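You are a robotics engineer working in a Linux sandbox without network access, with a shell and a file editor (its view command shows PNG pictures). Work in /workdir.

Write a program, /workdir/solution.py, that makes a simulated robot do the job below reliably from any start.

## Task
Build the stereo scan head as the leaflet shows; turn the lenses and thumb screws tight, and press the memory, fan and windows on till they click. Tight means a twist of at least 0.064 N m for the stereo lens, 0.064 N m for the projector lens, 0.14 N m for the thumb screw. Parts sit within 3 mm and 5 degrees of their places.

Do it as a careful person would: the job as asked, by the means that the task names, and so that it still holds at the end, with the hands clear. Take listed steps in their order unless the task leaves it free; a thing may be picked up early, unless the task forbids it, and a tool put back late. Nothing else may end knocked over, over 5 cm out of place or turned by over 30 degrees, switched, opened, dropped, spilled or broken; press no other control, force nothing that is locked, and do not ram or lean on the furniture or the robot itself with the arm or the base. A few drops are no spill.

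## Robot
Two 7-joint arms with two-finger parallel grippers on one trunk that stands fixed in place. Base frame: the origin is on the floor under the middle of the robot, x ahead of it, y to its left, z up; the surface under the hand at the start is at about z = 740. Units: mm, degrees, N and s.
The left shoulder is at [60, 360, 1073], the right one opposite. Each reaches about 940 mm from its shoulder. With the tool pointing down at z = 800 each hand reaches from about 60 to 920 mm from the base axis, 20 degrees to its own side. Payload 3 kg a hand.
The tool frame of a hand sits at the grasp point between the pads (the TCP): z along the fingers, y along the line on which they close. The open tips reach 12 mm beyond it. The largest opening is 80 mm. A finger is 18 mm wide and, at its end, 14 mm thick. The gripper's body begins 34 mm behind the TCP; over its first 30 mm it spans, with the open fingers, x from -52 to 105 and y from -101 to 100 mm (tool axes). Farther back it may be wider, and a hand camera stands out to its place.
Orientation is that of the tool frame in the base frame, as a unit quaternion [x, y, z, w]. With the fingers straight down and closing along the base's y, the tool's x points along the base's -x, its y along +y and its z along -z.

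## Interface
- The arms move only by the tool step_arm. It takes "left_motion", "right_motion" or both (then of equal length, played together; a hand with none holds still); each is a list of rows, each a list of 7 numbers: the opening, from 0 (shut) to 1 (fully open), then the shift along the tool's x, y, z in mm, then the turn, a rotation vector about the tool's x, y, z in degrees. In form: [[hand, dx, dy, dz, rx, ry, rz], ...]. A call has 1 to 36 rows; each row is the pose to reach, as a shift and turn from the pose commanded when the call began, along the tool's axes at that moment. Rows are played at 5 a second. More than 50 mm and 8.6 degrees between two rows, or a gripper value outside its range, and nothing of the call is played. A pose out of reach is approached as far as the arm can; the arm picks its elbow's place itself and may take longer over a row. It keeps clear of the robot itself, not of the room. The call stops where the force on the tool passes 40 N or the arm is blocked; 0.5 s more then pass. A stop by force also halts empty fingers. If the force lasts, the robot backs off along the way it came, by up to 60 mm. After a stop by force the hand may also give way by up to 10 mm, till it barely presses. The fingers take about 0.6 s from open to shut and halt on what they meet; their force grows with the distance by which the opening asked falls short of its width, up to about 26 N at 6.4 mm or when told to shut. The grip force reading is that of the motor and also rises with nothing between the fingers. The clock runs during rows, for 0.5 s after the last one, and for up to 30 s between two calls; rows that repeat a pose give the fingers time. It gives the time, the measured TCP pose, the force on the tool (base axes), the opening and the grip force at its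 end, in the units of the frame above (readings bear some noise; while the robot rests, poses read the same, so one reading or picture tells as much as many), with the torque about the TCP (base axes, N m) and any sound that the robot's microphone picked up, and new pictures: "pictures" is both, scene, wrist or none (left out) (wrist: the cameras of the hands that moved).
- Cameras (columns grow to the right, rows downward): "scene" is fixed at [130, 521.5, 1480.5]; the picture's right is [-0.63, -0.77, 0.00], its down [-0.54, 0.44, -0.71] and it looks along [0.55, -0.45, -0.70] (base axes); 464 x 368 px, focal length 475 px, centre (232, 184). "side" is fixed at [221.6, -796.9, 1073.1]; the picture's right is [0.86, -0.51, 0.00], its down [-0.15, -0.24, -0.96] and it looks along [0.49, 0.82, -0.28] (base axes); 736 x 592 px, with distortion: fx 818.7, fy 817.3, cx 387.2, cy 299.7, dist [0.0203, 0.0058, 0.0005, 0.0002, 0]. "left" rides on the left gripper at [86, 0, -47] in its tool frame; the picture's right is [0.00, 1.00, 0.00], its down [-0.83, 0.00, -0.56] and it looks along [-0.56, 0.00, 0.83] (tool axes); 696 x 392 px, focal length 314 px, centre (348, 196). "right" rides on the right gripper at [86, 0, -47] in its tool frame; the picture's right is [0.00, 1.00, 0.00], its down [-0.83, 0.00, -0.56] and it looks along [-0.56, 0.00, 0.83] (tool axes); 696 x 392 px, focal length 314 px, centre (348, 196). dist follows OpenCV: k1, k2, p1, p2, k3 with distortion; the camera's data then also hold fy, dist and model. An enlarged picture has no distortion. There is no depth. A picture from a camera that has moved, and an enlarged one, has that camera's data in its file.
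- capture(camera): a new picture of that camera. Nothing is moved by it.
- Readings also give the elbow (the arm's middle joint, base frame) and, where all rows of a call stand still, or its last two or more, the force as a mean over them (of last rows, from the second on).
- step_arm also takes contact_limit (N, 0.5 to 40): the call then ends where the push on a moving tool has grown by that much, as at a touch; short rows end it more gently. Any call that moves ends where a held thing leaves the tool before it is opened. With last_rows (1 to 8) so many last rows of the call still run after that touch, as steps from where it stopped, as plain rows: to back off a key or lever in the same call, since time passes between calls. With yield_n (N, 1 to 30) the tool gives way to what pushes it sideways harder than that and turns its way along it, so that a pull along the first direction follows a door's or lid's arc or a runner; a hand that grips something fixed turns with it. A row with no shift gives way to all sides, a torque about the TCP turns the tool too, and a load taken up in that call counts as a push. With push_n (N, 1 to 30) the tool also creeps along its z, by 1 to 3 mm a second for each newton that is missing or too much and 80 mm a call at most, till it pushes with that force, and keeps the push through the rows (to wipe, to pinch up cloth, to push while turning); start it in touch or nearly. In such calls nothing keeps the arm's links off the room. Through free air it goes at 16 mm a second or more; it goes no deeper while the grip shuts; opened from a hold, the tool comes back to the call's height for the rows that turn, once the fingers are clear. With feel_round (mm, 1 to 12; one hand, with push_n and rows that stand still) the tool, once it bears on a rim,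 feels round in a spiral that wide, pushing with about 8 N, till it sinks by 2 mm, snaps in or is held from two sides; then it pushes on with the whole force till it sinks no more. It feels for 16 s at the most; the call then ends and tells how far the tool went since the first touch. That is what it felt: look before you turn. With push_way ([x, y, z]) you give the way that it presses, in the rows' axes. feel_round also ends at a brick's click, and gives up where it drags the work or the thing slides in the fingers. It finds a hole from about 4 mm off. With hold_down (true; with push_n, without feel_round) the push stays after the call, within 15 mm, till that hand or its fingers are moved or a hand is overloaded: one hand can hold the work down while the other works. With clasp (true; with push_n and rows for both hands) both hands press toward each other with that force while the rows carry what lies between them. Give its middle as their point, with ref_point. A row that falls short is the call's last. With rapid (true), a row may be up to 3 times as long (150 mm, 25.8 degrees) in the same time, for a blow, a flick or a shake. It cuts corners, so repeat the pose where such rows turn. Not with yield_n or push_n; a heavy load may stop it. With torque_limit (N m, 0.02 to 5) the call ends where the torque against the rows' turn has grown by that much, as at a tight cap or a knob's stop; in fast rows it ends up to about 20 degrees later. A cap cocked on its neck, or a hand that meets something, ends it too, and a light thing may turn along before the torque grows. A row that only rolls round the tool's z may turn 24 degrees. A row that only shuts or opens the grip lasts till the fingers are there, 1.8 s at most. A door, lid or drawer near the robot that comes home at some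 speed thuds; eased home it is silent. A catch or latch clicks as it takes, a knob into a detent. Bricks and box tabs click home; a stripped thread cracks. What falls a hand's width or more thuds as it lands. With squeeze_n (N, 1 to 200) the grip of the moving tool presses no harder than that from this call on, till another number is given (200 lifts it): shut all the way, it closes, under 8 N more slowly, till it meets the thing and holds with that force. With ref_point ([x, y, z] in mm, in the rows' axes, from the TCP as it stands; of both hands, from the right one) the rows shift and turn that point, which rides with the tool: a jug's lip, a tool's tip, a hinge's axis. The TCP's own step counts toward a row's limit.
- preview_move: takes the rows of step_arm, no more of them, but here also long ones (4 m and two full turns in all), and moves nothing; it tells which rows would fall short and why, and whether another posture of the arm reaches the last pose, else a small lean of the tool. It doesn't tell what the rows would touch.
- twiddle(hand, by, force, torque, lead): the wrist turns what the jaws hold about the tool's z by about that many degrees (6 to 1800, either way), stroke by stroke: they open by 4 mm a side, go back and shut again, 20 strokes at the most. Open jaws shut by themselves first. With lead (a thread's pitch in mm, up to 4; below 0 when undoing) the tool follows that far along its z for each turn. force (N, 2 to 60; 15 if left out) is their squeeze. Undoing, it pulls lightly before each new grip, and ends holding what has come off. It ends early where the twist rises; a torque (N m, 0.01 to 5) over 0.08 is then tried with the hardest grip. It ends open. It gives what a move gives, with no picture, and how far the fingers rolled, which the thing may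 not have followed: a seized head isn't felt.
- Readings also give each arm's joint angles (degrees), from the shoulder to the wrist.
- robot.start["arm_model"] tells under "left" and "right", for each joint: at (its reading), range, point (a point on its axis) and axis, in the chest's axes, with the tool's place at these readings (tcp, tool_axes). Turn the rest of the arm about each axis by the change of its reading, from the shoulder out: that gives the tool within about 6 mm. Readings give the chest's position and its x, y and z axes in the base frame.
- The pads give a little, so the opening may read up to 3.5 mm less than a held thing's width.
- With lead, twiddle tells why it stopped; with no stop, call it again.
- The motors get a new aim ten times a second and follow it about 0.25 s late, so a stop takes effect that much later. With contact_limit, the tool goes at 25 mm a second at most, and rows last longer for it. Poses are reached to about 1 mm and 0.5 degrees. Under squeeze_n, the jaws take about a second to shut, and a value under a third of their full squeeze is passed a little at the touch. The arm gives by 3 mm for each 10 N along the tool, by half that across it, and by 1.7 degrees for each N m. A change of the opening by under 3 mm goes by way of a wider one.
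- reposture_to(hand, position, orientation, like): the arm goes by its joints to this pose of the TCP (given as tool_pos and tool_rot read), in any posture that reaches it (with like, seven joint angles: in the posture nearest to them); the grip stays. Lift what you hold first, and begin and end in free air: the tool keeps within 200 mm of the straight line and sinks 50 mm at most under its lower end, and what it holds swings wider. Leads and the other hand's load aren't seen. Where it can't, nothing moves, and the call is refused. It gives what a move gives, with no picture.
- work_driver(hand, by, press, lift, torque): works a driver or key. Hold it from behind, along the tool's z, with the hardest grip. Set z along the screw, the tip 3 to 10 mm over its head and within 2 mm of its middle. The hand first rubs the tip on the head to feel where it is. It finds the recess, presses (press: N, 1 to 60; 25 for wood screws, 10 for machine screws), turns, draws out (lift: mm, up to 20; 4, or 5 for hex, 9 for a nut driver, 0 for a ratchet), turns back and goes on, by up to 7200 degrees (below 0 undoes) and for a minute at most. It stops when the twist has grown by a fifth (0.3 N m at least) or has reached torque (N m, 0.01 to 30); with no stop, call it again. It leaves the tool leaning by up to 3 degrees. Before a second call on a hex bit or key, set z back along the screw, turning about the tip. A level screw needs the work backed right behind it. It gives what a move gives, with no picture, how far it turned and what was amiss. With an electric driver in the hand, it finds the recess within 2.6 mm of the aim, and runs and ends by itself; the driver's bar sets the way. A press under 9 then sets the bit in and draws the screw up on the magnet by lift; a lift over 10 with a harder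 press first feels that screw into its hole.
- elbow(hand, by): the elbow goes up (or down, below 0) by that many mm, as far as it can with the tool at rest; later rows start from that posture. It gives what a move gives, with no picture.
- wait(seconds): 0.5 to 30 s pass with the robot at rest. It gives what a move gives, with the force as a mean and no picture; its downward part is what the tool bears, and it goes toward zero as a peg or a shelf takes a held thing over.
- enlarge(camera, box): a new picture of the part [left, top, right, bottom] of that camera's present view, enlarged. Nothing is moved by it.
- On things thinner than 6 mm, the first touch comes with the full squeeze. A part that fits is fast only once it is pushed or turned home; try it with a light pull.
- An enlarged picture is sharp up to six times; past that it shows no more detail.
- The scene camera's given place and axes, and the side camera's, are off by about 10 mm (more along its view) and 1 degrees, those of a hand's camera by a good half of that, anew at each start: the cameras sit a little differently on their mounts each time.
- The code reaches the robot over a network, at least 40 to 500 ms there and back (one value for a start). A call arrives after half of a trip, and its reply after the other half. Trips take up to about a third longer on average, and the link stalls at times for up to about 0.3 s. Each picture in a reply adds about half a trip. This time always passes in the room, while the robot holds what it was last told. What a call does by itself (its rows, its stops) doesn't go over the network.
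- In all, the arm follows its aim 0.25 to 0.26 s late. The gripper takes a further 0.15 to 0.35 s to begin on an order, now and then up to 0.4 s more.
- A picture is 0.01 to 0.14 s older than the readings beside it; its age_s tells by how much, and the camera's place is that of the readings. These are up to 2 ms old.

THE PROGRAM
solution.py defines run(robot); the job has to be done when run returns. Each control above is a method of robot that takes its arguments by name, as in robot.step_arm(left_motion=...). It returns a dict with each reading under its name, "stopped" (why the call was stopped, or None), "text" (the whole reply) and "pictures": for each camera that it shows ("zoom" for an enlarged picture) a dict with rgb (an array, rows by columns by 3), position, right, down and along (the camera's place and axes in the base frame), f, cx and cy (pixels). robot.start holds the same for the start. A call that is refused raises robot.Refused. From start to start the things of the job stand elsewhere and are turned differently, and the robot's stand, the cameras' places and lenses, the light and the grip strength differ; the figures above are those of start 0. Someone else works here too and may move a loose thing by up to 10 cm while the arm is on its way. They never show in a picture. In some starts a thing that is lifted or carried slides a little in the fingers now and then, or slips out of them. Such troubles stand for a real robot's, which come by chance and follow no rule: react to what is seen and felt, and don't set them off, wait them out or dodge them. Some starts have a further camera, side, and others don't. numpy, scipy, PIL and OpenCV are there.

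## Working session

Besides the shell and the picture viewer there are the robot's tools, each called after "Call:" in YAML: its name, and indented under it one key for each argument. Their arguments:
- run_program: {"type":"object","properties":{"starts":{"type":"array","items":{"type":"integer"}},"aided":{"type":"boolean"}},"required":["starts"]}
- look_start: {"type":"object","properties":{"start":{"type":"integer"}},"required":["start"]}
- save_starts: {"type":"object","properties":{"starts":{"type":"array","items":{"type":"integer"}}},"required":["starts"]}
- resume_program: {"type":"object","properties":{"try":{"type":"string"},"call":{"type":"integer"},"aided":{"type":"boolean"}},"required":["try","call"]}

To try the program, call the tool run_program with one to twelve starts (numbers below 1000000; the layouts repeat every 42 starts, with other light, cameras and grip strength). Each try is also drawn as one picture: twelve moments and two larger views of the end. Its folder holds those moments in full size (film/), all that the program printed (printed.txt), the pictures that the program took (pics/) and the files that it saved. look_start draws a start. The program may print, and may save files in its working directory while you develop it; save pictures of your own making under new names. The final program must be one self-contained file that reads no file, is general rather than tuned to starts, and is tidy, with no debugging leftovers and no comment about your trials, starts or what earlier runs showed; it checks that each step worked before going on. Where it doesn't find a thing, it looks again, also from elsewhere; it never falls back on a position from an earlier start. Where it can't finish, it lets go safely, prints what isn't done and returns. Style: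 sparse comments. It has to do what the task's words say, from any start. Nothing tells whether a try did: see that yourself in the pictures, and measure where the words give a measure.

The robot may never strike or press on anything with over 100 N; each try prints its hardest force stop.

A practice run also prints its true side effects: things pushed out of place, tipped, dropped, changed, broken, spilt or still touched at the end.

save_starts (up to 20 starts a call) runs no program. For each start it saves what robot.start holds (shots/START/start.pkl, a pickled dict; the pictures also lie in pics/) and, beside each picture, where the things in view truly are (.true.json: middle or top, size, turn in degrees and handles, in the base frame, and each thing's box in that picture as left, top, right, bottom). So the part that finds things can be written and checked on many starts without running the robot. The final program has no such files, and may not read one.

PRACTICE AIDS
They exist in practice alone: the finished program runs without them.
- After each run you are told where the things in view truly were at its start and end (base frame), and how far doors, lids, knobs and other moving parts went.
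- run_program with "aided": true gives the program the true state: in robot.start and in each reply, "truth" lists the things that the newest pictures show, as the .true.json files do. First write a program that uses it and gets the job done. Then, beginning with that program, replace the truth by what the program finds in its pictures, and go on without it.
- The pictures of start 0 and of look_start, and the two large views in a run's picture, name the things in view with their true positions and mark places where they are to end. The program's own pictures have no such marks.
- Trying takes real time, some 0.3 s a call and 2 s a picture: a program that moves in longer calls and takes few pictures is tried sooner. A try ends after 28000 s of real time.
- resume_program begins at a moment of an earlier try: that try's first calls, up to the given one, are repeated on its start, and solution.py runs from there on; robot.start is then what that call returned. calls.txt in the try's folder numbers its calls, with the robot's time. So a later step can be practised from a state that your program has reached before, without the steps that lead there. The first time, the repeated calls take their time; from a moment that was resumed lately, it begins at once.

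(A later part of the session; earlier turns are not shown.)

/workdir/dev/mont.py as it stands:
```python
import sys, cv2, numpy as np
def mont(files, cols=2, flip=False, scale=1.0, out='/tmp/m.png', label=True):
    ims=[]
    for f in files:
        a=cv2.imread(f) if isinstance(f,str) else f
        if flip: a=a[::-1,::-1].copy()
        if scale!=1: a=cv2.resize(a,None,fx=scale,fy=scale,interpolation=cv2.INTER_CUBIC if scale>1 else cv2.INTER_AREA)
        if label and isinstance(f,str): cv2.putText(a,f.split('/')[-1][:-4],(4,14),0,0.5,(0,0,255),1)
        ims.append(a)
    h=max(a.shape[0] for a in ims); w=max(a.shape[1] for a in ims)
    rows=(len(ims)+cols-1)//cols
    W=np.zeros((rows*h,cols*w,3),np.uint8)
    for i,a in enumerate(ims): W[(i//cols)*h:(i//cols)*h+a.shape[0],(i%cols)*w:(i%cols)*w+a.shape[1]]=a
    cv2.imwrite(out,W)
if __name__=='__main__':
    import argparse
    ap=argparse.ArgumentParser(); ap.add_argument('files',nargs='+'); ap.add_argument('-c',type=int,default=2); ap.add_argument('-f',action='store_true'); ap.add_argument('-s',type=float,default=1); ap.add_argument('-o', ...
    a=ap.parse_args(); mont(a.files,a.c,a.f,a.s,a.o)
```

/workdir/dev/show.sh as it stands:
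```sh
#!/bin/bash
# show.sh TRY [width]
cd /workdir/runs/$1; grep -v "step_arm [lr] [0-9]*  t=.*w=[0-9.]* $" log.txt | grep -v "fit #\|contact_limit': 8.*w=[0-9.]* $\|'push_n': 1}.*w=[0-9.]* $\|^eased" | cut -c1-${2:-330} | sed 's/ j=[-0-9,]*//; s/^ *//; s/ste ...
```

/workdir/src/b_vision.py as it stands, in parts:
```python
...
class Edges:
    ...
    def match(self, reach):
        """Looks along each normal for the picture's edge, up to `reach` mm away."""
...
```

Call:
run_program:
  starts: [0,1,2,3,4,5,6,7,8,9]

```text
start 0: the program ran to its end; ended at 1760 s after 560 calls; force stops 0; side effects: none; picture: runs/025_start0/film.png
truly, at the start (base frame, mm): scanner chassis middle [696.0, 22.0, 782.0], turned -97.0 degrees; processor board middle [798.0, 235.0, 746.0], turned -90.0 degrees; copper heat sink middle [526.0, 221.0, 750.0], turned -88.0 degrees; camera module middle [567.0, -158.0, 756.0], turned -91.0 degrees; camera module middle [574.0, -298.0, 756.0], turned -72.0 degrees; pattern projector middle [528.0, -381.0, 755.0], turned -105.0 degrees; stripe slide middle [627.0, -261.0, 748.0], turned -71.0 degrees; texture camera middle [815.0, -314.0, 768.0], turned -99.0 degrees; drying cartridge middle [636.0, -391.0, 755.0], turned -91.0 degrees; scanner cover middle [858.0, -14.0, 776.0], turned -99.0 degrees; cooling fan middle [674.0, 274.0, 746.0], turned -79.0 degrees; memory module middle [874.0, 284.0, 770.0], turned -98.0 degrees; stereo lens middle [685.0, -259.0, 757.0], turned -107.0 degrees; stereo lens middle [666.0, -332.0, 757.0], turned -110.0 degrees; projector lens middle [781.0, -251.0, 757.0], turned -111.0 degrees; thumb screw middle [884.0, 359.0, 758.0], turned -98.0 degrees
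truly, at the end (base frame, mm): scanner chassis middle [695.0, 22.0, 782.0], turned -97.0 degrees; processor board middle [703.0, 84.0, 771.0], turned -97.0 degrees; copper heat sink middle [704.0, 97.0, 779.0], turned -97.0 degrees; camera module middle [711.0, 146.0, 772.0], turned -96.0 degrees; camera module middle [680.0, -102.0, 772.0], turned -96.0 degrees; pattern projector middle [693.0, 4.0, 771.0], turned -97.0 degrees; stripe slide middle [693.0, 4.0, 787.0], turned -95.0 degrees; texture camera middle [688.0, -36.0, 784.0], turned -97.0 degrees; drying cartridge middle [684.0, -66.0, 771.0], turned -68.0 degrees; scanner cover middle [695.0, 22.0, 792.0], turned -97.0 degrees; cooling fan middle [704.0, 97.0, 791.0], turned -97.0 degrees; memory module middle [700.0, 62.0, 778.0], turned -97.0 degrees; stereo lens middle [711.0, 146.0, 801.0], turned -115.0 degrees; stereo lens middle [680.0, -102.0, 801.0], turned -87.0 degrees; projector lens middle [693.0, 4.0, 797.0], turned -102.0 degrees; thumb screw middle [716.0, 191.0, 829.0], turned 134.0 degrees

start 1: the program ran to its end; ended at 1978 s after 532 calls; force stops 0; side effects: none; picture: runs/025_start1/film.png
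truly, at the start (base frame, mm): scanner chassis middle [694.0, 23.0, 782.0], turned -87.0 degrees; processor board middle [650.0, 308.0, 746.0], turned -90.0 degrees; copper heat sink middle [571.0, 206.0, 750.0], turned -76.0 degrees; camera module middle [580.0, -262.0, 756.0], turned -110.0 degrees; camera module middle [545.0, -341.0, 756.0], turned -82.0 degrees; pattern projector middle [650.0, -434.0, 755.0], turned -109.0 degrees; stripe slide middle [731.0, -370.0, 748.0], turned -107.0 degrees; texture camera middle [663.0, -286.0, 768.0], turned -64.0 degrees; drying cartridge middle [776.0, -395.0, 755.0], turned -58.0 degrees; scanner cover middle [826.0, 38.0, 776.0], turned -87.0 degrees; cooling fan middle [566.0, 277.0, 746.0], turned -120.0 degrees; memory module middle [831.0, 279.0, 770.0], turned -100.0 degrees; stereo lens middle [732.0, -241.0, 757.0], turned -96.0 degrees; stereo lens middle [784.0, -334.0, 757.0], turned -61.0 degrees; projector lens middle [605.0, -182.0, 757.0], turned -51.0 degrees; thumb screw middle [843.0, 353.0, 758.0], turned -100.0 degrees
truly, at the end (base frame, mm): scanner chassis middle [693.0, 23.0, 782.0], turned -87.0 degrees; processor board middle [690.0, 85.0, 771.0], turned -86.0 degrees; copper heat sink middle [689.0, 98.0, 779.0], turned -86.0 degrees; camera module middle [686.0, 148.0, 772.0], turned -86.0 degrees; camera module middle [701.0, -102.0, 772.0], turned -85.0 degrees; pattern projector middle [695.0, 5.0, 771.0], turned -86.0 degrees; stripe slide middle [695.0, 5.0, 787.0], turned -85.0 degrees; texture camera middle [697.0, -35.0, 784.0], turned -87.0 degrees; drying cartridge middle [698.0, -66.0, 771.0], turned -25.0 degrees; scanner cover middle [693.0, 23.0, 792.0], turned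 -87.0 degrees; cooling fan middle [689.0, 98.0, 791.0], turned -86.0 degrees; memory module middle [691.0, 63.0, 778.0], turned -86.0 degrees; stereo lens middle [686.0, 148.0, 801.0], turned -77.0 degrees; stereo lens middle [701.0, -102.0, 801.0], turned -42.0 degrees; projector lens middle [695.0, 5.0, 797.0], turned -29.0 degrees; thumb screw middle [683.0, 193.0, 829.0], turned -129.0 degrees

start 2: the program ran to its end; ended at 535 s after 252 calls; force stops 0; side effects: none; picture: runs/025_start2/film.png
truly, at the start (base frame, mm): scanner chassis middle [694.0, -20.0, 782.0], turned -100.0 degrees; processor board middle [669.0, 277.0, 746.0], turned -74.0 degrees; copper heat sink middle [545.0, 195.0, 750.0], turned -72.0 degrees; camera module middle [518.0, -253.0, 756.0], turned -96.0 degrees; camera module middle [529.0, -342.0, 756.0], turned -69.0 degrees; pattern projector middle [615.0, -393.0, 755.0], turned -71.0 degrees; stripe slide middle [577.0, -301.0, 748.0], turned -106.0 degrees; texture camera middle [793.0, -340.0, 768.0], turned -116.0 degrees; drying cartridge middle [845.0, -297.0, 755.0], turned -99.0 degrees; scanner cover middle [858.0, 14.0, 776.0], turned -91.0 degrees; cooling fan middle [535.0, 280.0, 746.0], turned -102.0 degrees; memory module middle [842.0, 254.0, 770.0], turned -106.0 degrees; stereo lens middle [552.0, -192.0, 757.0], turned -99.0 degrees; stereo lens middle [659.0, -288.0, 757.0], turned -96.0 degrees; projector lens middle [782.0, -261.0, 757.0], turned -82.0 degrees; thumb screw middle [863.0, 327.0, 758.0], turned -106.0 degrees
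truly, at the end (base frame, mm): scanner chassis middle [694.0, -20.0, 782.0], turned -100.0 degrees; processor board middle [705.0, 40.0, 771.0], turned -100.0 degrees; copper heat sink middle [708.0, 53.0, 779.0], turned -100.0 degrees; camera module middle [716.0, 103.0, 772.0], turned -100.0 degrees; camera module middle [672.0, -144.0, 772.0], turned -100.0 degrees; pattern projector middle [691.0, -38.0, 771.0], turned -100.0 degrees; stripe slide middle [691.0, -38.0, 787.0], turned -100.0 degrees; texture camera middle [793.0, -340.0, 768.0], turned -116.0 degrees; drying cartridge middle [845.0, -297.0, 755.0], turned -99.0 degrees; scanner cover middle [858.0, 14.0, 776.0], turned -91.0 degrees; cooling fan middle [708.0, 53.0, 791.0], turned -100.0 degrees; memory module middle [701.0, 19.0, 778.0], turned -100.0 degrees; stereo lens middle [552.0, -192.0, 757.0], turned -99.0 degrees; stereo lens middle [659.0, -288.0, 757.0], turned -96.0 degrees; projector lens middle [774.0, -209.0, 756.0], turned -98.0 degrees; thumb screw middle [863.0, 327.0, 758.0], turned -106.0 degrees
9 Trouble('the projector lens is nowhere to be seen')

start 3: the program ran to its end; ended at 241 s after 105 calls; force stops 0; side effects: none; picture: runs/025_start3/film.png
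truly, at the start (base frame, mm): scanner chassis middle [715.0, 18.0, 782.0], turned -92.0 degrees; processor board middle [661.0, 288.0, 746.0], turned -80.0 degrees; copper heat sink middle [530.0, 162.0, 750.0], turned -111.0 degrees; camera module middle [600.0, -109.0, 756.0], turned -105.0 degrees; camera module middle [561.0, -262.0, 756.0], turned -92.0 degrees; pattern projector middle [690.0, -445.0, 755.0], turned -81.0 degrees; stripe slide middle [674.0, -356.0, 748.0], turned -109.0 degrees; texture camera middle [823.0, -328.0, 768.0], turned -99.0 degrees; drying cartridge middle [778.0, -319.0, 755.0], turned -103.0 degrees; scanner cover middle [857.0, 7.0, 776.0], turned -94.0 degrees; cooling fan middle [529.0, 270.0, 746.0], turned -70.0 degrees; memory module middle [821.0, 314.0, 770.0], turned -92.0 degrees; stereo lens middle [635.0, -167.0, 757.0], turned -69.0 degrees; stereo lens middle [709.0, -236.0, 757.0], turned -86.0 degrees; projector lens middle [824.0, -252.0, 757.0], turned -88.0 degrees; thumb screw middle [823.0, 390.0, 758.0], turned -92.0 degrees
truly, at the end (base frame, mm): scanner chassis middle [715.0, 18.0, 782.0], turned -92.0 degrees; processor board middle [717.0, 81.0, 771.0], turned -92.0 degrees; copper heat sink middle [717.0, 94.0, 779.0], turned -91.0 degrees; camera module middle [600.0, -109.0, 756.0], turned -105.0 degrees; camera module middle [561.0, -262.0, 756.0], turned -92.0 degrees; pattern projector middle [690.0, -445.0, 755.0], turned -81.0 degrees; stripe slide middle [674.0, -356.0, 748.0], turned -109.0 degrees; texture camera middle [823.0, -328.0, 768.0], turned -99.0 degrees; drying cartridge middle [778.0, -319.0, 755.0], turned -103.0 degrees; scanner cover middle [857.0, 7.0, 776.0],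 turned -94.0 degrees; cooling fan middle [529.0, 270.0, 746.0], turned -70.0 degrees; memory module middle [789.0, 220.0, 742.0], turned 70.0 degrees; stereo lens middle [635.0, -167.0, 757.0], turned -69.0 degrees; stereo lens middle [709.0, -236.0, 757.0], turned -86.0 degrees; projector lens middle [824.0, -252.0, 757.0], turned -88.0 degrees; thumb screw middle [823.0, 390.0, 758.0], turned -92.0 degrees
3 Trouble('the memory module is nowhere to be seen')

start 4: the program ran to its end; ended at 1273 s after 437 calls; force stops 0; side effects: none; picture: runs/025_start4/film.png
truly, at the start (base frame, mm): scanner chassis middle [649.0, 16.0, 782.0], turned -89.0 degrees; processor board middle [729.0, 226.0, 746.0], turned -93.0 degrees; copper heat sink middle [551.0, 164.0, 750.0], turned -115.0 degrees; camera module middle [535.0, -213.0, 756.0], turned -121.0 degrees; camera module middle [675.0, -300.0, 756.0], turned -100.0 degrees; pattern projector middle [592.0, -410.0, 755.0], turned -60.0 degrees; stripe slide middle [655.0, -391.0, 748.0], turned -71.0 degrees; texture camera middle [608.0, -215.0, 768.0], turned -57.0 degrees; drying cartridge middle [777.0, -312.0, 755.0], turned -118.0 degrees; scanner cover middle [844.0, 8.0, 776.0], turned -83.0 degrees; cooling fan middle [523.0, 247.0, 746.0], turned -100.0 degrees; memory module middle [818.0, 268.0, 770.0], turned -127.0 degrees; stereo lens middle [564.0, -154.0, 757.0], turned -63.0 degrees; stereo lens middle [728.0, -243.0, 757.0], turned -68.0 degrees; projector lens middle [729.0, -137.0, 757.0], turned -73.0 degrees; thumb screw middle [864.0, 329.0, 758.0], turned -127.0 degrees
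truly, at the end (base frame, mm): scanner chassis middle [648.0, 16.0, 782.0], turned -89.0 degrees; processor board middle [647.0, 79.0, 771.0], turned -89.0 degrees; copper heat sink middle [647.0, 91.0, 779.0], turned -89.0 degrees; camera module middle [646.0, 141.0, 772.0], turned -88.0 degrees; camera module middle [650.0, -109.0, 772.0], turned -88.0 degrees; pattern projector middle [649.0, -2.0, 771.0], turned -89.0 degrees; stripe slide middle [649.0, -2.0, 787.0], turned -92.0 degrees; texture camera middle [649.0, -42.0, 784.0], turned -90.0 degrees; drying cartridge middle [650.0, -73.0, 771.0], turned -86.0 degrees; scanner cover middle [648.0, 16.0, 792.0], turned -89.0 degrees; cooling fan middle [647.0, 91.0, 791.0], turned -88.0 degrees; memory module middle [647.0, 57.0, 778.0], turned -89.0 degrees; stereo lens middle [646.0, 141.0, 801.0], turned -43.0 degrees; stereo lens middle [650.0, -109.0, 801.0], turned -64.0 degrees; projector lens middle [649.0, -2.0, 797.0], turned -42.0 degrees; thumb screw middle [645.0, 186.0, 829.0], turned -177.0 degrees
16 Trouble('there is no way to grip the right screw')

start 5: the program ran to its end; ended at 186 s after 67 calls; force stops 0; side effects: none; picture: runs/025_start5/film.png
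truly, at the start (base frame, mm): scanner chassis middle [694.0, -2.0, 782.0], turned -82.0 degrees; processor board middle [681.0, 249.0, 746.0], turned -98.0 degrees; copper heat sink middle [596.0, 112.0, 750.0], turned -88.0 degrees; camera module middle [534.0, -216.0, 756.0], turned -101.0 degrees; camera module middle [520.0, -265.0, 756.0], turned -95.0 degrees; pattern projector middle [540.0, -406.0, 755.0], turned -123.0 degrees; stripe slide middle [635.0, -388.0, 748.0], turned -106.0 degrees; texture camera middle [801.0, -320.0, 768.0], turned -82.0 degrees; drying cartridge middle [849.0, -330.0, 755.0], turned -112.0 degrees; scanner cover middle [829.0, -106.0, 776.0], turned -89.0 degrees; cooling fan middle [547.0, 187.0, 746.0], turned -94.0 degrees; memory module middle [871.0, 253.0, 770.0], turned -58.0 degrees; stereo lens middle [572.0, -167.0, 757.0], turned -93.0 degrees; stereo lens middle [693.0, -238.0, 757.0], turned -89.0 degrees; projector lens middle [745.0, -233.0, 757.0], turned -90.0 degrees; thumb screw middle [831.0, 318.0, 758.0], turned -58.0 degrees
truly, at the end (base frame, mm): scanner chassis middle [694.0, -2.0, 782.0], turned -82.0 degrees; processor board middle [684.0, 105.0, 773.0], turned -82.0 degrees; copper heat sink middle [596.0, 112.0, 750.0], turned -88.0 degrees; camera module middle [534.0, -216.0, 756.0], turned -101.0 degrees; camera module middle [520.0, -265.0, 756.0], turned -95.0 degrees; pattern projector middle [540.0, -406.0, 755.0], turned -123.0 degrees; stripe slide middle [635.0, -388.0, 748.0], turned -106.0 degrees; texture camera middle [801.0, -320.0, 768.0], turned -82.0 degrees; drying cartridge middle [849.0, -330.0, 755.0], turned -112.0 degrees; scanner cover middle [829.0, -106.0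, 776.0], turned -89.0 degrees; cooling fan middle [547.0, 187.0, 746.0], turned -94.0 degrees; memory module middle [871.0, 253.0, 770.0], turned -58.0 degrees; stereo lens middle [572.0, -167.0, 757.0], turned -93.0 degrees; stereo lens middle [693.0, -238.0, 757.0], turned -89.0 degrees; projector lens middle [745.0, -233.0, 757.0], turned -90.0 degrees; thumb screw middle [831.0, 318.0, 758.0], turned -58.0 degrees
1 Trouble('the processor board is nowhere to be seen')

start 6: the program ran to its end; ended at 1561 s after 534 calls; force stops 0; side effects: none; picture: runs/025_start6/film.png
truly, at the start (base frame, mm): scanner chassis middle [662.0, -6.0, 782.0], turned -92.0 degrees; processor board middle [792.0, 172.0, 746.0], turned -110.0 degrees; copper heat sink middle [582.0, 212.0, 750.0], turned -111.0 degrees; camera module middle [522.0, -227.0, 756.0], turned -96.0 degrees; camera module middle [569.0, -280.0, 756.0], turned -68.0 degrees; pattern projector middle [556.0, -388.0, 755.0], turned -66.0 degrees; stripe slide middle [694.0, -411.0, 748.0], turned -87.0 degrees; texture camera middle [600.0, -329.0, 768.0], turned -112.0 degrees; drying cartridge middle [690.0, -305.0, 755.0], turned -98.0 degrees; scanner cover middle [836.0, -84.0, 776.0], turned -105.0 degrees; cooling fan middle [562.0, 276.0, 746.0], turned -82.0 degrees; memory module middle [838.0, 293.0, 770.0], turned -76.0 degrees; stereo lens middle [656.0, -244.0, 757.0], turned -74.0 degrees; stereo lens middle [679.0, -346.0, 757.0], turned -88.0 degrees; projector lens middle [707.0, -246.0, 757.0], turned -96.0 degrees; thumb screw middle [820.0, 367.0, 758.0], turned -76.0 degrees
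truly, at the end (base frame, mm): scanner chassis middle [660.0, -6.0, 782.0], turned -92.0 degrees; processor board middle [662.0, 56.0, 771.0], turned -92.0 degrees; copper heat sink middle [663.0, 69.0, 779.0], turned -91.0 degrees; camera module middle [664.0, 119.0, 772.0], turned -91.0 degrees; camera module middle [656.0, -131.0, 772.0], turned -91.0 degrees; pattern projector middle [660.0, -24.0, 771.0], turned -91.0 degrees; stripe slide middle [660.0, -24.0, 787.0], turned -90.0 degrees; texture camera middle [658.0, -64.0, 784.0], turned -92.0 degrees; drying cartridge middle [657.0, -95.0, 771.0], turned -85.0 degrees; scanner cover middle [660.0, -6.0, 792.0], turned -92.0 degrees; cooling fan middle [663.0, 69.0, 791.0], turned -91.0 degrees; memory module middle [662.0, 34.0, 778.0], turned -92.0 degrees; stereo lens middle [664.0, 119.0, 801.0], turned -29.0 degrees; stereo lens middle [656.0, -131.0, 801.0], turned -59.0 degrees; projector lens middle [660.0, -24.0, 797.0], turned -20.0 degrees; thumb screw middle [665.0, 164.0, 829.0], turned -116.0 degrees

start 7: the program ran to its end; ended at 1575 s after 482 calls; force stops 0; side effects: none; picture: runs/025_start7/film.png
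truly, at the start (base frame, mm): scanner chassis middle [668.0, -10.0, 782.0], turned -80.0 degrees; processor board middle [724.0, 240.0, 746.0], turned -92.0 degrees; copper heat sink middle [520.0, 247.0, 750.0], turned -96.0 degrees; camera module middle [557.0, -244.0, 756.0], turned -64.0 degrees; camera module middle [570.0, -310.0, 756.0], turned -56.0 degrees; pattern projector middle [619.0, -425.0, 755.0], turned -55.0 degrees; stripe slide middle [769.0, -293.0, 748.0], turned -56.0 degrees; texture camera middle [725.0, -315.0, 768.0], turned -97.0 degrees; drying cartridge middle [709.0, -430.0, 755.0], turned -102.0 degrees; scanner cover middle [812.0, -57.0, 776.0], turned -84.0 degrees; cooling fan middle [597.0, 234.0, 746.0], turned -102.0 degrees; memory module middle [861.0, 171.0, 770.0], turned -86.0 degrees; stereo lens middle [650.0, -243.0, 757.0], turned -103.0 degrees; stereo lens middle [647.0, -298.0, 757.0], turned -63.0 degrees; projector lens middle [729.0, -249.0, 757.0], turned -84.0 degrees; thumb screw middle [856.0, 246.0, 758.0], turned -86.0 degrees
truly, at the end (base frame, mm): scanner chassis middle [668.0, -10.0, 782.0], turned -80.0 degrees; processor board middle [658.0, 52.0, 771.0], turned -80.0 degrees; copper heat sink middle [656.0, 64.0, 779.0], turned -80.0 degrees; camera module middle [648.0, 114.0, 772.0], turned -80.0 degrees; camera module middle [690.0, -133.0, 772.0], turned -80.0 degrees; pattern projector middle [672.0, -27.0, 771.0], turned -80.0 degrees; stripe slide middle [672.0, -27.0, 787.0], turned -79.0 degrees; texture camera middle [678.0, -67.0, 784.0], turned -81.0 degrees; drying cartridge middle [684.0, -97.0, 771.0], turned -63.0 degrees; scanner cover middle [669.0, -10.0, 792.0], turned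 -80.0 degrees; cooling fan middle [656.0, 64.0, 791.0], turned -80.0 degrees; memory module middle [662.0, 30.0, 778.0], turned -80.0 degrees; stereo lens middle [648.0, 114.0, 801.0], turned -94.0 degrees; stereo lens middle [690.0, -133.0, 801.0], turned -25.0 degrees; projector lens middle [672.0, -27.0, 797.0], turned -73.0 degrees; thumb screw middle [640.0, 158.0, 829.0], turned -137.0 degrees

start 8: the program ran to its end; ended at 1627 s after 554 calls; force stops 0; side effects: none; picture: runs/025_start8/film.png
truly, at the start (base frame, mm): scanner chassis middle [674.0, 17.0, 782.0], turned -105.0 degrees; processor board middle [689.0, 299.0, 746.0], turned -108.0 degrees; copper heat sink middle [548.0, 235.0, 750.0], turned -116.0 degrees; camera module middle [689.0, -211.0, 756.0], turned -95.0 degrees; camera module middle [584.0, -315.0, 756.0], turned -94.0 degrees; pattern projector middle [603.0, -419.0, 755.0], turned -106.0 degrees; stripe slide middle [670.0, -424.0, 748.0], turned -106.0 degrees; texture camera middle [785.0, -288.0, 768.0], turned -106.0 degrees; drying cartridge middle [800.0, -366.0, 755.0], turned -100.0 degrees; scanner cover middle [860.0, 42.0, 776.0], turned -83.0 degrees; cooling fan middle [525.0, 337.0, 746.0], turned -84.0 degrees; memory module middle [871.0, 282.0, 770.0], turned -69.0 degrees; stereo lens middle [666.0, -265.0, 757.0], turned -109.0 degrees; stereo lens middle [669.0, -345.0, 757.0], turned -100.0 degrees; projector lens middle [750.0, -219.0, 757.0], turned -108.0 degrees; thumb screw middle [844.0, 353.0, 758.0], turned -69.0 degrees
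truly, at the end (base frame, mm): scanner chassis middle [673.0, 17.0, 782.0], turned -105.0 degrees; processor board middle [690.0, 77.0, 771.0], turned -105.0 degrees; copper heat sink middle [693.0, 89.0, 779.0], turned -106.0 degrees; camera module middle [706.0, 137.0, 772.0], turned -105.0 degrees; camera module middle [640.0, -104.0, 772.0], turned -104.0 degrees; pattern projector middle [669.0, -1.0, 771.0], turned -105.0 degrees; stripe slide middle [669.0, -1.0, 787.0], turned -109.0 degrees; texture camera middle [658.0, -40.0, 784.0], turned -106.0 degrees; drying cartridge middle [650.0, -70.0, 771.0], turned -85.0 degrees; scanner cover middle [673.0, 16.0, 792.0], turned -105.0 degrees; cooling fan middle [693.0, 89.0, 791.0], turned -106.0 degrees; memory module middle [684.0, 55.0, 778.0], turned -105.0 degrees; stereo lens middle [706.0, 137.0, 801.0], turned -93.0 degrees; stereo lens middle [640.0, -104.0, 801.0], turned -70.0 degrees; projector lens middle [669.0, -1.0, 797.0], turned -106.0 degrees; thumb screw middle [718.0, 181.0, 829.0], turned -95.0 degrees

start 9: the program ran to its end; ended at 1393 s after 394 calls; force stops 0; side effects: none; picture: runs/025_start9/film.png
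truly, at the start (base frame, mm): scanner chassis middle [702.0, 18.0, 782.0], turned -86.0 degrees; processor board middle [667.0, 292.0, 746.0], turned -98.0 degrees; copper heat sink middle [565.0, 162.0, 750.0], turned -98.0 degrees; camera module middle [545.0, -190.0, 756.0], turned -127.0 degrees; camera module middle [574.0, -278.0, 756.0], turned -83.0 degrees; pattern projector middle [608.0, -421.0, 755.0], turned -68.0 degrees; stripe slide middle [532.0, -393.0, 748.0], turned -125.0 degrees; texture camera middle [820.0, -291.0, 768.0], turned -65.0 degrees; drying cartridge middle [708.0, -344.0, 755.0], turned -106.0 degrees; scanner cover middle [814.0, -18.0, 776.0], turned -89.0 degrees; cooling fan middle [518.0, 230.0, 746.0], turned -94.0 degrees; memory module middle [880.0, 268.0, 770.0], turned -111.0 degrees; stereo lens middle [585.0, -109.0, 757.0], turned -104.0 degrees; stereo lens middle [649.0, -238.0, 757.0], turned -89.0 degrees; projector lens middle [720.0, -246.0, 757.0], turned -103.0 degrees; thumb screw middle [907.0, 339.0, 758.0], turned -111.0 degrees
truly, at the end (base frame, mm): scanner chassis middle [701.0, 18.0, 782.0], turned -86.0 degrees; processor board middle [697.0, 81.0, 771.0], turned -86.0 degrees; copper heat sink middle [697.0, 94.0, 779.0], turned -86.0 degrees; camera module middle [693.0, 143.0, 772.0], turned -85.0 degrees; camera module middle [710.0, -106.0, 772.0], turned -85.0 degrees; pattern projector middle [703.0, 1.0, 771.0], turned -85.0 degrees; stripe slide middle [703.0, 0.0, 787.0], turned -85.0 degrees; texture camera middle [706.0, -40.0, 784.0], turned -86.0 degrees; drying cartridge middle [707.0, -70.0, 771.0], turned -72.0 degrees; scanner cover middle [701.0, 18.0, 792.0], turned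 -86.0 degrees; cooling fan middle [697.0, 94.0, 791.0], turned -86.0 degrees; memory module middle [699.0, 59.0, 778.0], turned -86.0 degrees; stereo lens middle [693.0, 143.0, 801.0], turned -83.0 degrees; stereo lens middle [710.0, -106.0, 801.0], turned -84.0 degrees; projector lens middle [703.0, 1.0, 797.0], turned -82.0 degrees; thumb screw middle [690.0, 188.0, 829.0], turned 143.0 degrees
15 Trouble('the left screw does not get tight')
```

```bash
cd /workdir; cat > dev/events.sh <<'EOF'
#!/bin/bash
for d in /workdir/runs/$1_start*; do echo "--- ${d##*/}"; awk '/ final | relay /{split($0,a," / "); n=a[1]} /^   #/{c=$1} /SLID/{printf "%s%s slid %s (%s); ", n, c, $2, $3} /LOST|REGRIP|^seek|Trouble:|Error/{printf "[%s%s %s] ", n, c, $0} /feel_round/{printf "%s%s feel; ", n, c} /heard: [^s]/{match($0,/heard: [a-z, ]*/); printf "%s%s %s; ", n, c, substr($0,RSTART,RLENGTH)} /the force on the tool changed|blocked/{printf "%s%s touch; ", n, c} END{print ""}' $d/log.txt | sed 's/  */ /g'; done
EOF
chmod +x dev/events.sh; dev/events.sh 025
```

```text
--- 025_start0
slide#217 slid #218 (['SLIDE']); slide#219 slid #220 (['SLIDE']); slide#223 slid #224 (['SLIDE']); slide#226 slid #227 (['SLIDE']); slide#233 slid #234 (['SLIDE']); cover#366 slid 1.63 (0.19); 
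--- 025_start1
heat sink#67 slid 1.31 (0.89); memory#86 slid 1.06 (0.75); slide#204 slid #205 (['SLIDE']); slide#206 slid #207 (['SLIDE']); slide#210 slid #211 (['SLIDE']); slide#213 slid #214 (['SLIDE']); slide#221 slid #222 (['SLIDE']); 
--- 025_start2
[projector#131 LOST the pattern projector has left the fingers] [projector#134 seek pattern projector 0.71 [ 614.74 -391.65 740. ] -71.25] slide#200 slid #201 (['SLIDE']); slide#202 slid #203 (['SLIDE']); slide#206 slid #207 (['SLIDE']); slide#209 slid #210 (['SLIDE']); slide#223 slid #224 (['SLIDE']); [projector lens#233 LOST the projector lens has left the fingers] [projector lens#240 seek projector lens 0.37 [924.03 -83.69 740. ] -90.00] [projector lens#242 seek projector lens 0.30 [823.05 8.53 740. ] -90.00] [projector lens#247 seek projector lens 0.34 [925.61 117.7 740. ] -90.00] [projector lens#249 seek projector lens 0.36 [916.03 -48.84 740. ] -90.00] [projector lens#251 seek projector lens 0.36 [916.03 -48.84 740. ] -90.00] [projector lens#251 <run_path>.Trouble: the projector lens is nowhere to be seen] 
--- 025_start3
memory#86 heard: thud ; [memory#86 LOST the memory module has left the fingers] [memory#93 seek memory module 0.32 [771.57 213.24 740. ] -65.01] [memory#95 seek memory module 0.34 [784.56 221.33 740. ] -52.52] [memory#97 seek memory module 0.31 [784.72 220.31 740. ] -47.02] [memory#100 seek memory module 0.38 [782.52 226.73 740. ] -91.30] [memory#102 seek memory module 0.37 [779.16 218.94 740. ] -133.14] [memory#104 <run_path>.Trouble: the memory module is nowhere to be seen] 
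--- 025_start4
projector#140 slid 3.12 (0.81); slide#196 slid #197 (['SLIDE']); slide#198 slid #199 (['SLIDE']); slide#206 slid #207 (['SLIDE']); slide#209 slid #210 (['SLIDE']); slide#218 slid #219 (['SLIDE']); [left lens#238 LOST the stereo lens is not where it was] [left lens#243 seek stereo lens 0.55 [548.7 -58.97 740. ] -90.00] cover#361 slid 21.74 (0.33); [left screw#388 LOST the thumb screw has left the fingers] [left screw#393 seek thumb screw 0.40 [855.3 270.79 740. ] -90.00] [left screw#396 seek thumb screw 0.37 [854.96 271.18 740. ] -90.00] [left screw#398 seek thumb screw 0.42 [919.28 97.03 740. ] -90.00] [left screw#400 seek thumb screw 0.35 [904.74 57.42 740. ] -90.00] [left screw#402 seek thumb screw 0.35 [851.19 261.49 740. ] -90.00] [left screw#406 seek thumb screw 0.40 [856.39 270.49 740. ] -90.00] [left screw#408 seek thumb screw 0.57 [850.55 258.62 740. ] -90.00] [left screw#436 <run_path>.Trouble: there is no way to grip the right screw] 
--- 025_start5
[board#44 LOST the processor board has left the fingers] [board#62 seek processor board 0.32 [ 832.87 -314.28 740. ] -2.67] [board#66 <run_path>.Trouble: the processor board is nowhere to be seen] 
--- 025_start6
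[heat sink#59 LOST the heat sink has left the fingers] [heat sink#62 seek heat sink 0.66 [582.14 211.25 740. ] -109.49] slide#213 slid #214 (['SLIDE']); slide#216 slid #217 (['SLIDE']); slide#219 slid #220 (['SLIDE']); slide#229 slid #230 (['SLIDE']); [cover#352 LOST the cover has left the fingers] [cover#355 seek cover 0.90 [828.51 -82.87 740. ] -105.04] 
--- 025_start7
slide#174 slid #175 (['SLIDE']); slide#176 slid #177 (['SLIDE']); slide#180 slid #181 (['SLIDE']); slide#183 slid #184 (['SLIDE']); slide#191 slid #192 (['SLIDE']); 
--- 025_start8
[heat sink#60 LOST the heat sink is not where it was] [heat sink#64 seek heat sink 0.67 [639.91 237.46 740. ] -110.67] slide#216 slid #217 (['SLIDE']); slide#218 slid #219 (['SLIDE']); slide#227 slid #228 (['SLIDE']); slide#230 slid #231 (['SLIDE']); slide#238 slid #239 (['SLIDE']); [texture camera#359 seek cover 0.84 [861.52 41.81 740. ] -82.78] cover#368 slid 23.16 (0.20); 
--- 025_start9
slide#210 slid #211 (['SLIDE']); slide#212 slid #213 (['SLIDE']); slide#216 slid #217 (['SLIDE']); slide#219 slid #220 (['SLIDE']); slide#227 slid #228 (['SLIDE']); [right lens#268 LOST the stereo lens is not where it was] [right lens#272 seek stereo lens 0.51 [ 605.66 -199.06 740. ] -90.00] [left screw#394 <run_path>.Trouble: the left screw does not get tight] 
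```

```bash
cd /workdir && for k in 0 9 4; do echo "=== $k"; dev/show.sh 025_start$k 330 | sed -n '/checkpoint cover/,/checkpoint right screw/p' | grep -v "^in hand\|^sag" | head -40; done
```

```text
=== 0
== checkpoint cover call 389
left screw / thumb screw final left 6.32 [ 1.98 -1.98 31.42] (array([10.61, 10.61, 0. ]), 135.0) 7
#401 l 7 {'contact_limit': 6} t=1115 p=[716.8 192.2 862.5] F=[-0.3 0. -0.7] w=20.1 
#405 l 15 {'push_n': 4, 'yield_n': 1.5} t=1124 p=[716.4 193.8 852.9] F=[-1.5 1.1 4. ] w=20.1 
level [ 0.47 -0.57 -1.39] [-0.03 0.18 -0.26]
#416 twiddle l {'by': 1800, 'force': 15, 'torque': 0.22400000000000003, 'lead': 0.8} t=1204 p=[716.3 191.5 847.4] F=[ 0. 0.4 -0.6] w=32.9 fingers rolled: 1070.0 | strokes: 7
#417 twiddle l {'by': 1800, 'force': 15, 'torque': 0.22400000000000003, 'lead': 0.8} t=1267 p=[716. 191.2 847.1] F=[ 0. -0.2 0.6] w=32.9 fingers rolled: 890.0 | strokes: 6
#418 twiddle l {'by': 1800, 'force': 15, 'torque': 0.22400000000000003, 'lead': 0.8} t=1324 p=[715.7 191.4 848.7] F=[ 0.2 0.2 -0.2] w=33.5 fingers rolled: 415.0 | strokes: 6 | stopped: the twist at the wrist rose to the torque asked for
left [ 1.32 -0.18] 0.36 0.80
== checkpoint left screw call 420
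right screw / thumb screw final left 6.64 [-2.81 -2.81 31.85] (array([ 14.14, -14.14, 0. ]), 45.00000000000001) 7
#434 l 7 {'contact_limit': 6} t=1359 p=[ 673.3 -141.2 863.1] F=[ 0.4 -0.4 0.4] w=20.2 
#441 l 15 {'push_n': 4, 'yield_n': 1.5} t=1372 p=[ 673.9 -141.7 854.3] F=[-0.1 1.9 3.8] w=20.2 
level [-0.04 -0.15 -1.18] [-0. -0.33 0.05]
#451 twiddle r {'by': 1800, 'force': 15, 'torque': 0.22400000000000003, 'lead': 0.8} t=1456 p=[ 674.4 -146.3 846.8] F=[ 0.3 -0.4 -0.9] w=33.1 fingers rolled: 1080.0 | strokes: 7
#452 twiddle r {'by': 1800, 'force': 15, 'torque': 0.22400000000000003, 'lead': 0.8} t=1518 p=[ 673.9 -146.6 845.3] F=[ 0.2 -0.2 0.4] w=33.1 fingers rolled: 900.0 | strokes: 6
#453 twiddle r {'by': 1800, 'force': 15, 'torque': 0.22400000000000003, 'lead': 0.8} t=1554 p=[ 673.6 -146.5 845.3] F=[ 0.5 -0.9 0.3] w=33.6 fingers rolled: 272.0 | strokes: 4 | stopped: the twist at the wrist rose to the torque asked for
left [ 0.86 -0.88] 0.09 0.66
== checkpoint right screw call 455
=== 9
== checkpoint cover call 364
left screw / thumb screw final left 9.03 [ 3.37 -3.37 30.18] (array([17.68, 17.68, 0. ]), 135.0) 7
#376 l 6 {'contact_limit': 6} t=1036 p=[687.7 191.2 863.1] F=[ 0.7 -0.1 -0.2] w=20.0 
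#380 l 15 {'push_n': 4, 'yield_n': 1.5} t=1044 p=[688. 191.2 852.6] F=[-0.5 0.4 4.2] w=20.1 
level [-0.29 -0.5 -0.69] [ 0.24 -0.06 -0.01]
#390 twiddle l {'by': 1800, 'force': 15, 'torque': 0.22400000000000003, 'lead': 0.8} t=1123 p=[690. 188. 846.9] F=[-0.5 0.2 -0.3] w=32.9 fingers rolled: 1080.0 | strokes: 7
#391 twiddle l {'by': 1800, 'force': 15, 'torque': 0.22400000000000003, 'lead': 0.8} t=1186 p=[689.7 187.9 846.1] F=[-0.2 0.8 -0.6] w=32.9 fingers rolled: 900.0 | strokes: 6
#392 twiddle l {'by': 1800, 'force': 15, 'torque': 0.22400000000000003, 'lead': 0.8} t=1254 p=[690.6 188.2 848. ] F=[-0.3 0.5 0.1] w=33.8 fingers rolled: 900.0 | strokes: 6
#393 twiddle l {'by': 1800, 'force': 15, 'torque': 0.22400000000000003, 'lead': 0.8} t=1324 p=[690.4 187.7 849.5] F=[ 0.2 -0.5 -0.2] w=32.5 fingers rolled: 900.0 | strokes: 6
#394 twiddle l {'by': 1800, 'force': 15, 'torque': 0.22400000000000003, 'lead': 0.8} t=1393 p=[687.2 188.6 852.3] F=[-0.2 0.4 -0.1] w=32.6 fingers rolled: 890.0 | strokes: 6
Traceback (most recent call last):
File "solution.py", line 1386, in run
job.fit_part(step); save(job, step.name)
~~~~~~~~~~~~^^^^^^
File "solution.py", line 1295, in fit_part
self.insert(way.arm, step, yaw_of(inv(goal) @ way.goal))
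~~~~~~~~~~~^^^^^^^^^^^^^^^^^^^^^^^^^^^^^^^^^^^^^^^^^^^^^
File "solution.py", line 1259, in insert
arm = self.tighten(arm, step, place)
File "solution.py", line 1244, in tighten
raise Trouble(f'the {step.name} does not get tight')
<run_path>.Trouble: the left screw does not get tight

=== 4
== checkpoint cover call 381
left screw / thumb screw final left 3.50 [-0. -0. 29.5] (array([ 0., -0., 0.]), 29.999999999999996) 7
#388 l 14 t=999 p=[758. 250. 894.7] F=[-0.1 -0.7 1.9] w=0.0 stopped in row 9 (left hand): the held thing left the tool; the commanded pose is now the measured one
LOST the thumb screw has left the fingers
seek thumb screw 0.40 [855.3 270.79 740. ] -90.00
seek thumb screw 0.37 [854.96 271.18 740. ] -90.00
seek thumb screw 0.42 [919.28 97.03 740. ] -90.00
seek thumb screw 0.35 [904.74 57.42 740. ] -90.00
seek thumb screw 0.35 [851.19 261.49 740. ] -90.00
#405 reposture_to l {'position': [481.0, 430.1, 1028.4], 'like': [-9.453494230819862, 0, 0, 120, 0, 60, -9.56808575164888], 'orientation': [0.000999997500009375, 0.9999975000093749, 0.0, 0.00199999500001875]} t=1051 p=[ 481. 430.5 1028.6] F=[-0.9 0.2 -0.4] w=79.5 
seek thumb screw 0.40 [856.39 270.49 740. ] -90.00
seek thumb screw 0.57 [850.55 258.62 740. ] -90.00
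left screw / thumb screw final left 4.26 [-0. -0.81 30.24] (array([ 5., -0., 0.]), 89.99999999999999) 7
#420 l 6 {'contact_limit': 6} t=1088 p=[646.2 186.8 862.1] F=[ 1.2 0.4 -0.4] w=20.9 
#423 l 15 {'push_n': 4, 'yield_n': 1.5} t=1095 p=[645.8 186.5 851.8] F=[1.3 1.7 4.1] w=20.9 
level [ 0.11 -0.5 -1. ] [ 0.23 0.08 -0.09]
#433 twiddle l {'by': 1800, 'force': 15, 'torque': 0.22400000000000003, 'lead': 0.8} t=1172 p=[646.1 185.8 846.5] F=[ 0.3 0.1 -0.4] w=33.2 fingers rolled: 1080.0 | strokes: 7
#434 twiddle l {'by': 1800, 'force': 15, 'torque': 0.22400000000000003, 'lead': 0.8} t=1233 p=[645.2 186. 845.5] F=[ 0. -0.1 0.2] w=34.2 fingers rolled: 900.0 | strokes: 6
#435 twiddle l {'by': 1800, 'force': 15, 'torque': 0.22400000000000003, 'lead': 0.8} t=1271 p=[644.4 185.6 845.5] F=[ 0.4 0.3 -0.2] w=33.9 fingers rolled: 268.0 | strokes: 4 | stopped: the twist at the wrist rose to the torque asked for
left [ 0.41 -1.79] -0.03 0.79
== checkpoint left screw call 437
Traceback (most recent call last):
File "solution.py", line 1386, in run
job.fit_part(step); save(job, step.name)
~~~~~~~~~~~~^^^^^^
File "solution.py", line 1283, in fit_part
raise Trouble(f'there is no way to grip the {step.name}')
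<run_path>.Trouble: there is no way to grip the right screw
```

```bash
cd /workdir
ls runs/025_start2/pics | tail -12; ls runs/025_start3/pics | tail -10; ls runs/025_start5/pics | tail -10; ls runs/025_start4/pics | sed -n '/38[0-9]/,/41[0-9]/p' | head -30; ls runs/025_start0/film
```

```text
276_right.json
276_right.png
278_right.json
278_right.png
281_right.json
281_right.png
284_left.json
284_left.png
286_left.json
286_left.png
288_left.json
288_left.png
118_left.json
118_left.png
121_left.json
121_left.png
124_right.json
124_right.png
127_right.json
127_right.png
129_right.json
129_right.png
074_left.json
074_left.png
077_left.json
077_left.png
081_right.json
081_right.png
083_right.json
083_right.png
086_right.json
086_right.png
381_zoom.json
381_zoom.png
382_zoom.json
382_zoom.png
389_zoom.json
389_zoom.png
392_right.json
392_right.png
394_right.json
394_right.png
397_left.json
397_left.png
402_left.json
402_left.png
405_left.json
405_left.png
412_left.json
00_0s.png
01_42s.png
02_112s.png
03_143s.png
04_206s.png
05_292s.png
06_411s.png
07_638s.png
08_996s.png
09_1204s.png
10_1554s.png
11_1760s.png
```

View /workdir/runs/025_start0/film.png

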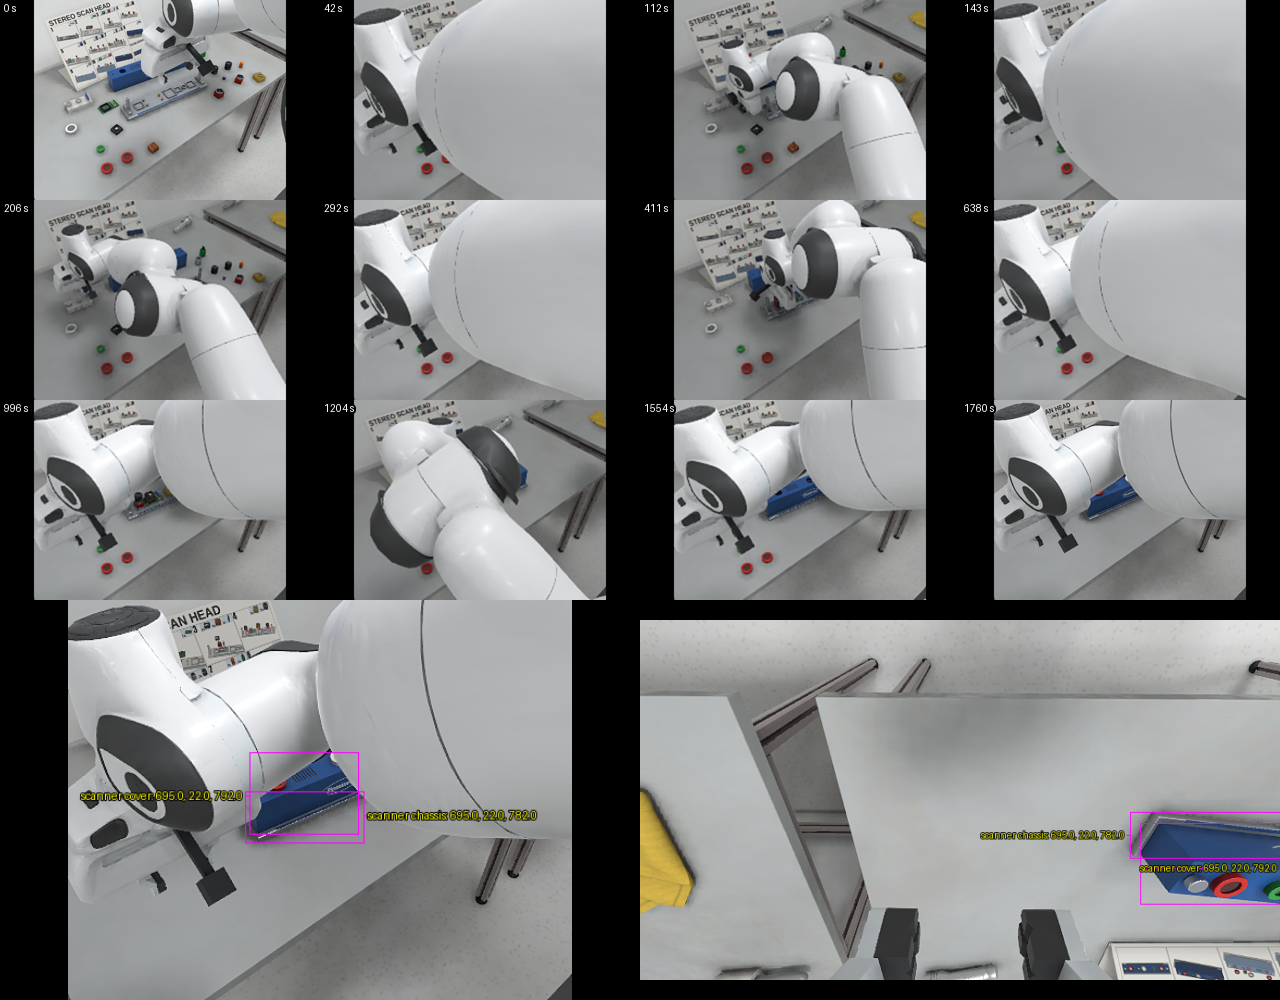

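```bash
cd /workdir/runs && for k in 2 3 5; do ls 025_start$k/pics/*.png | grep -v zoom | tail -9 | head -3 | tr '\n' ' '; done; ls 025_start4/pics/*.png | grep -v zoom | tail -12 | tr '\n' ' '; grep -h -B3 "LOST.*left the fingers" 025_start*/log.txt | grep "^   #" | cut -c1-175; python3 ../dev/mont.py $(for k in 2 3 5; do ls 025_start$k/pics/*.png | grep -v zoom | tail -9 | head -2; done) $(ls 025_start4/pics/*.png | grep -v zoom | tail -9 | head -2) -c 2
```

```text
025_start2/pics/219_right.png 025_start2/pics/272_right.png 025_start2/pics/274_right.png 025_start3/pics/058_left.png 025_start3/pics/111_left.png 025_start3/pics/113_left.png 025_start5/pics/062_left.png 025_start5/pics/064_left.png 025_start5/pics/068_right.png 025_start4/pics/412_left.png 025_start4/pics/415_left.png 025_start4/pics/418_left.png 025_start4/pics/424_left.png 025_start4/pics/436_left.png 025_start4/pics/438_left.png 025_start4/pics/441_left.png 025_start4/pics/443_left.png 025_start4/pics/445_left.png 025_start4/pics/447_left.png 025_start4/pics/452_right.png 025_start4/pics/454_right.png    #131 step_arm r 7  t=276 j=25,33,-26,124,29,29,-132 p=[ 615.  -391.6  790.4] F=[ 0.4  0.8 -0.3] w=0.0 stopped in row 7 (right hand): the held thing left the tool; the comma
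   #232 step_arm r 7  t=472 j=2,52,7,80,-8,48,-48 p=[ 782.3 -260.9  798. ] F=[-1.1  0.3 -0.3] w=29.9 
   #233 step_arm r 14  t=474 j=11,42,12,89,-11,50,-47 p=[ 719.3 -108.8  862.9] F=[-0.7  1.4 -1.1] w=0.0 stopped in row 11 (right hand): the held thing left the tool; the comma
   #85 step_arm l 7  t=184 j=20,62,-26,66,27,58,-11 p=[820.2 314.9 805.1] F=[ 0.4 -0.3  0.1] w=2.0 
   #86 step_arm l 15  t=186 j=39,50,-28,82,26,54,3 p=[746.4 135.7 851.3] F=[ 0.5 -0.1 -0.3] w=0.0 heard: thud | stopped in row 11 (left hand): the held thing left the tool; th
   #387 step_arm l 7  t=997 j=12,66,-14,54,15,61,-98 p=[839.9 297.5 799.9] F=[-0.1  0.3 -0.3] w=20.7 
   #388 step_arm l 14  t=999 j=24,40,-18,88,15,53,-81 p=[758.  250.  894.7] F=[-0.1 -0.7  1.9] w=0.0 stopped in row 9 (left hand): the held thing left the tool; the commanded 
   #43 step_arm l 7  t=122 j=29,42,-18,107,4,34,-87 p=[682.4 259.  780.9] F=[ 0.1 -0.5  0. ] w=32.7 
   #44 step_arm l 17  t=126 j=41,44,-17,88,5,55,-58 p=[684.2  70.5 846.5] F=[ 0.3  0.6 -2.1] w=0.2 stopped in row 16 (left hand): the held thing left the tool; the commanded p
   #58 step_arm l 7  t=135 j=42,31,-24,126,26,27,-23 p=[582.5 211.3 791.9] F=[ 0.5 -0.4  0.5] w=27.5 
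   #59 step_arm l 10  t=136 j=44,26,-26,128,23,30,-21 p=[581.9 210.6 823.4] F=[ 1.2 -0.4 -0.8] w=0.1 stopped in row 3 (left hand): the held thing left the tool; the commanded 
   #352 step_arm r 7  t=906 j=8,69,18,48,-5,56,-58 p=[834.5 -86.1 835.1] F=[-0.4 -0.2 -0.3] w=0.2 stopped in row 7 (right hand): the held thing left the tool; the commanded po
```

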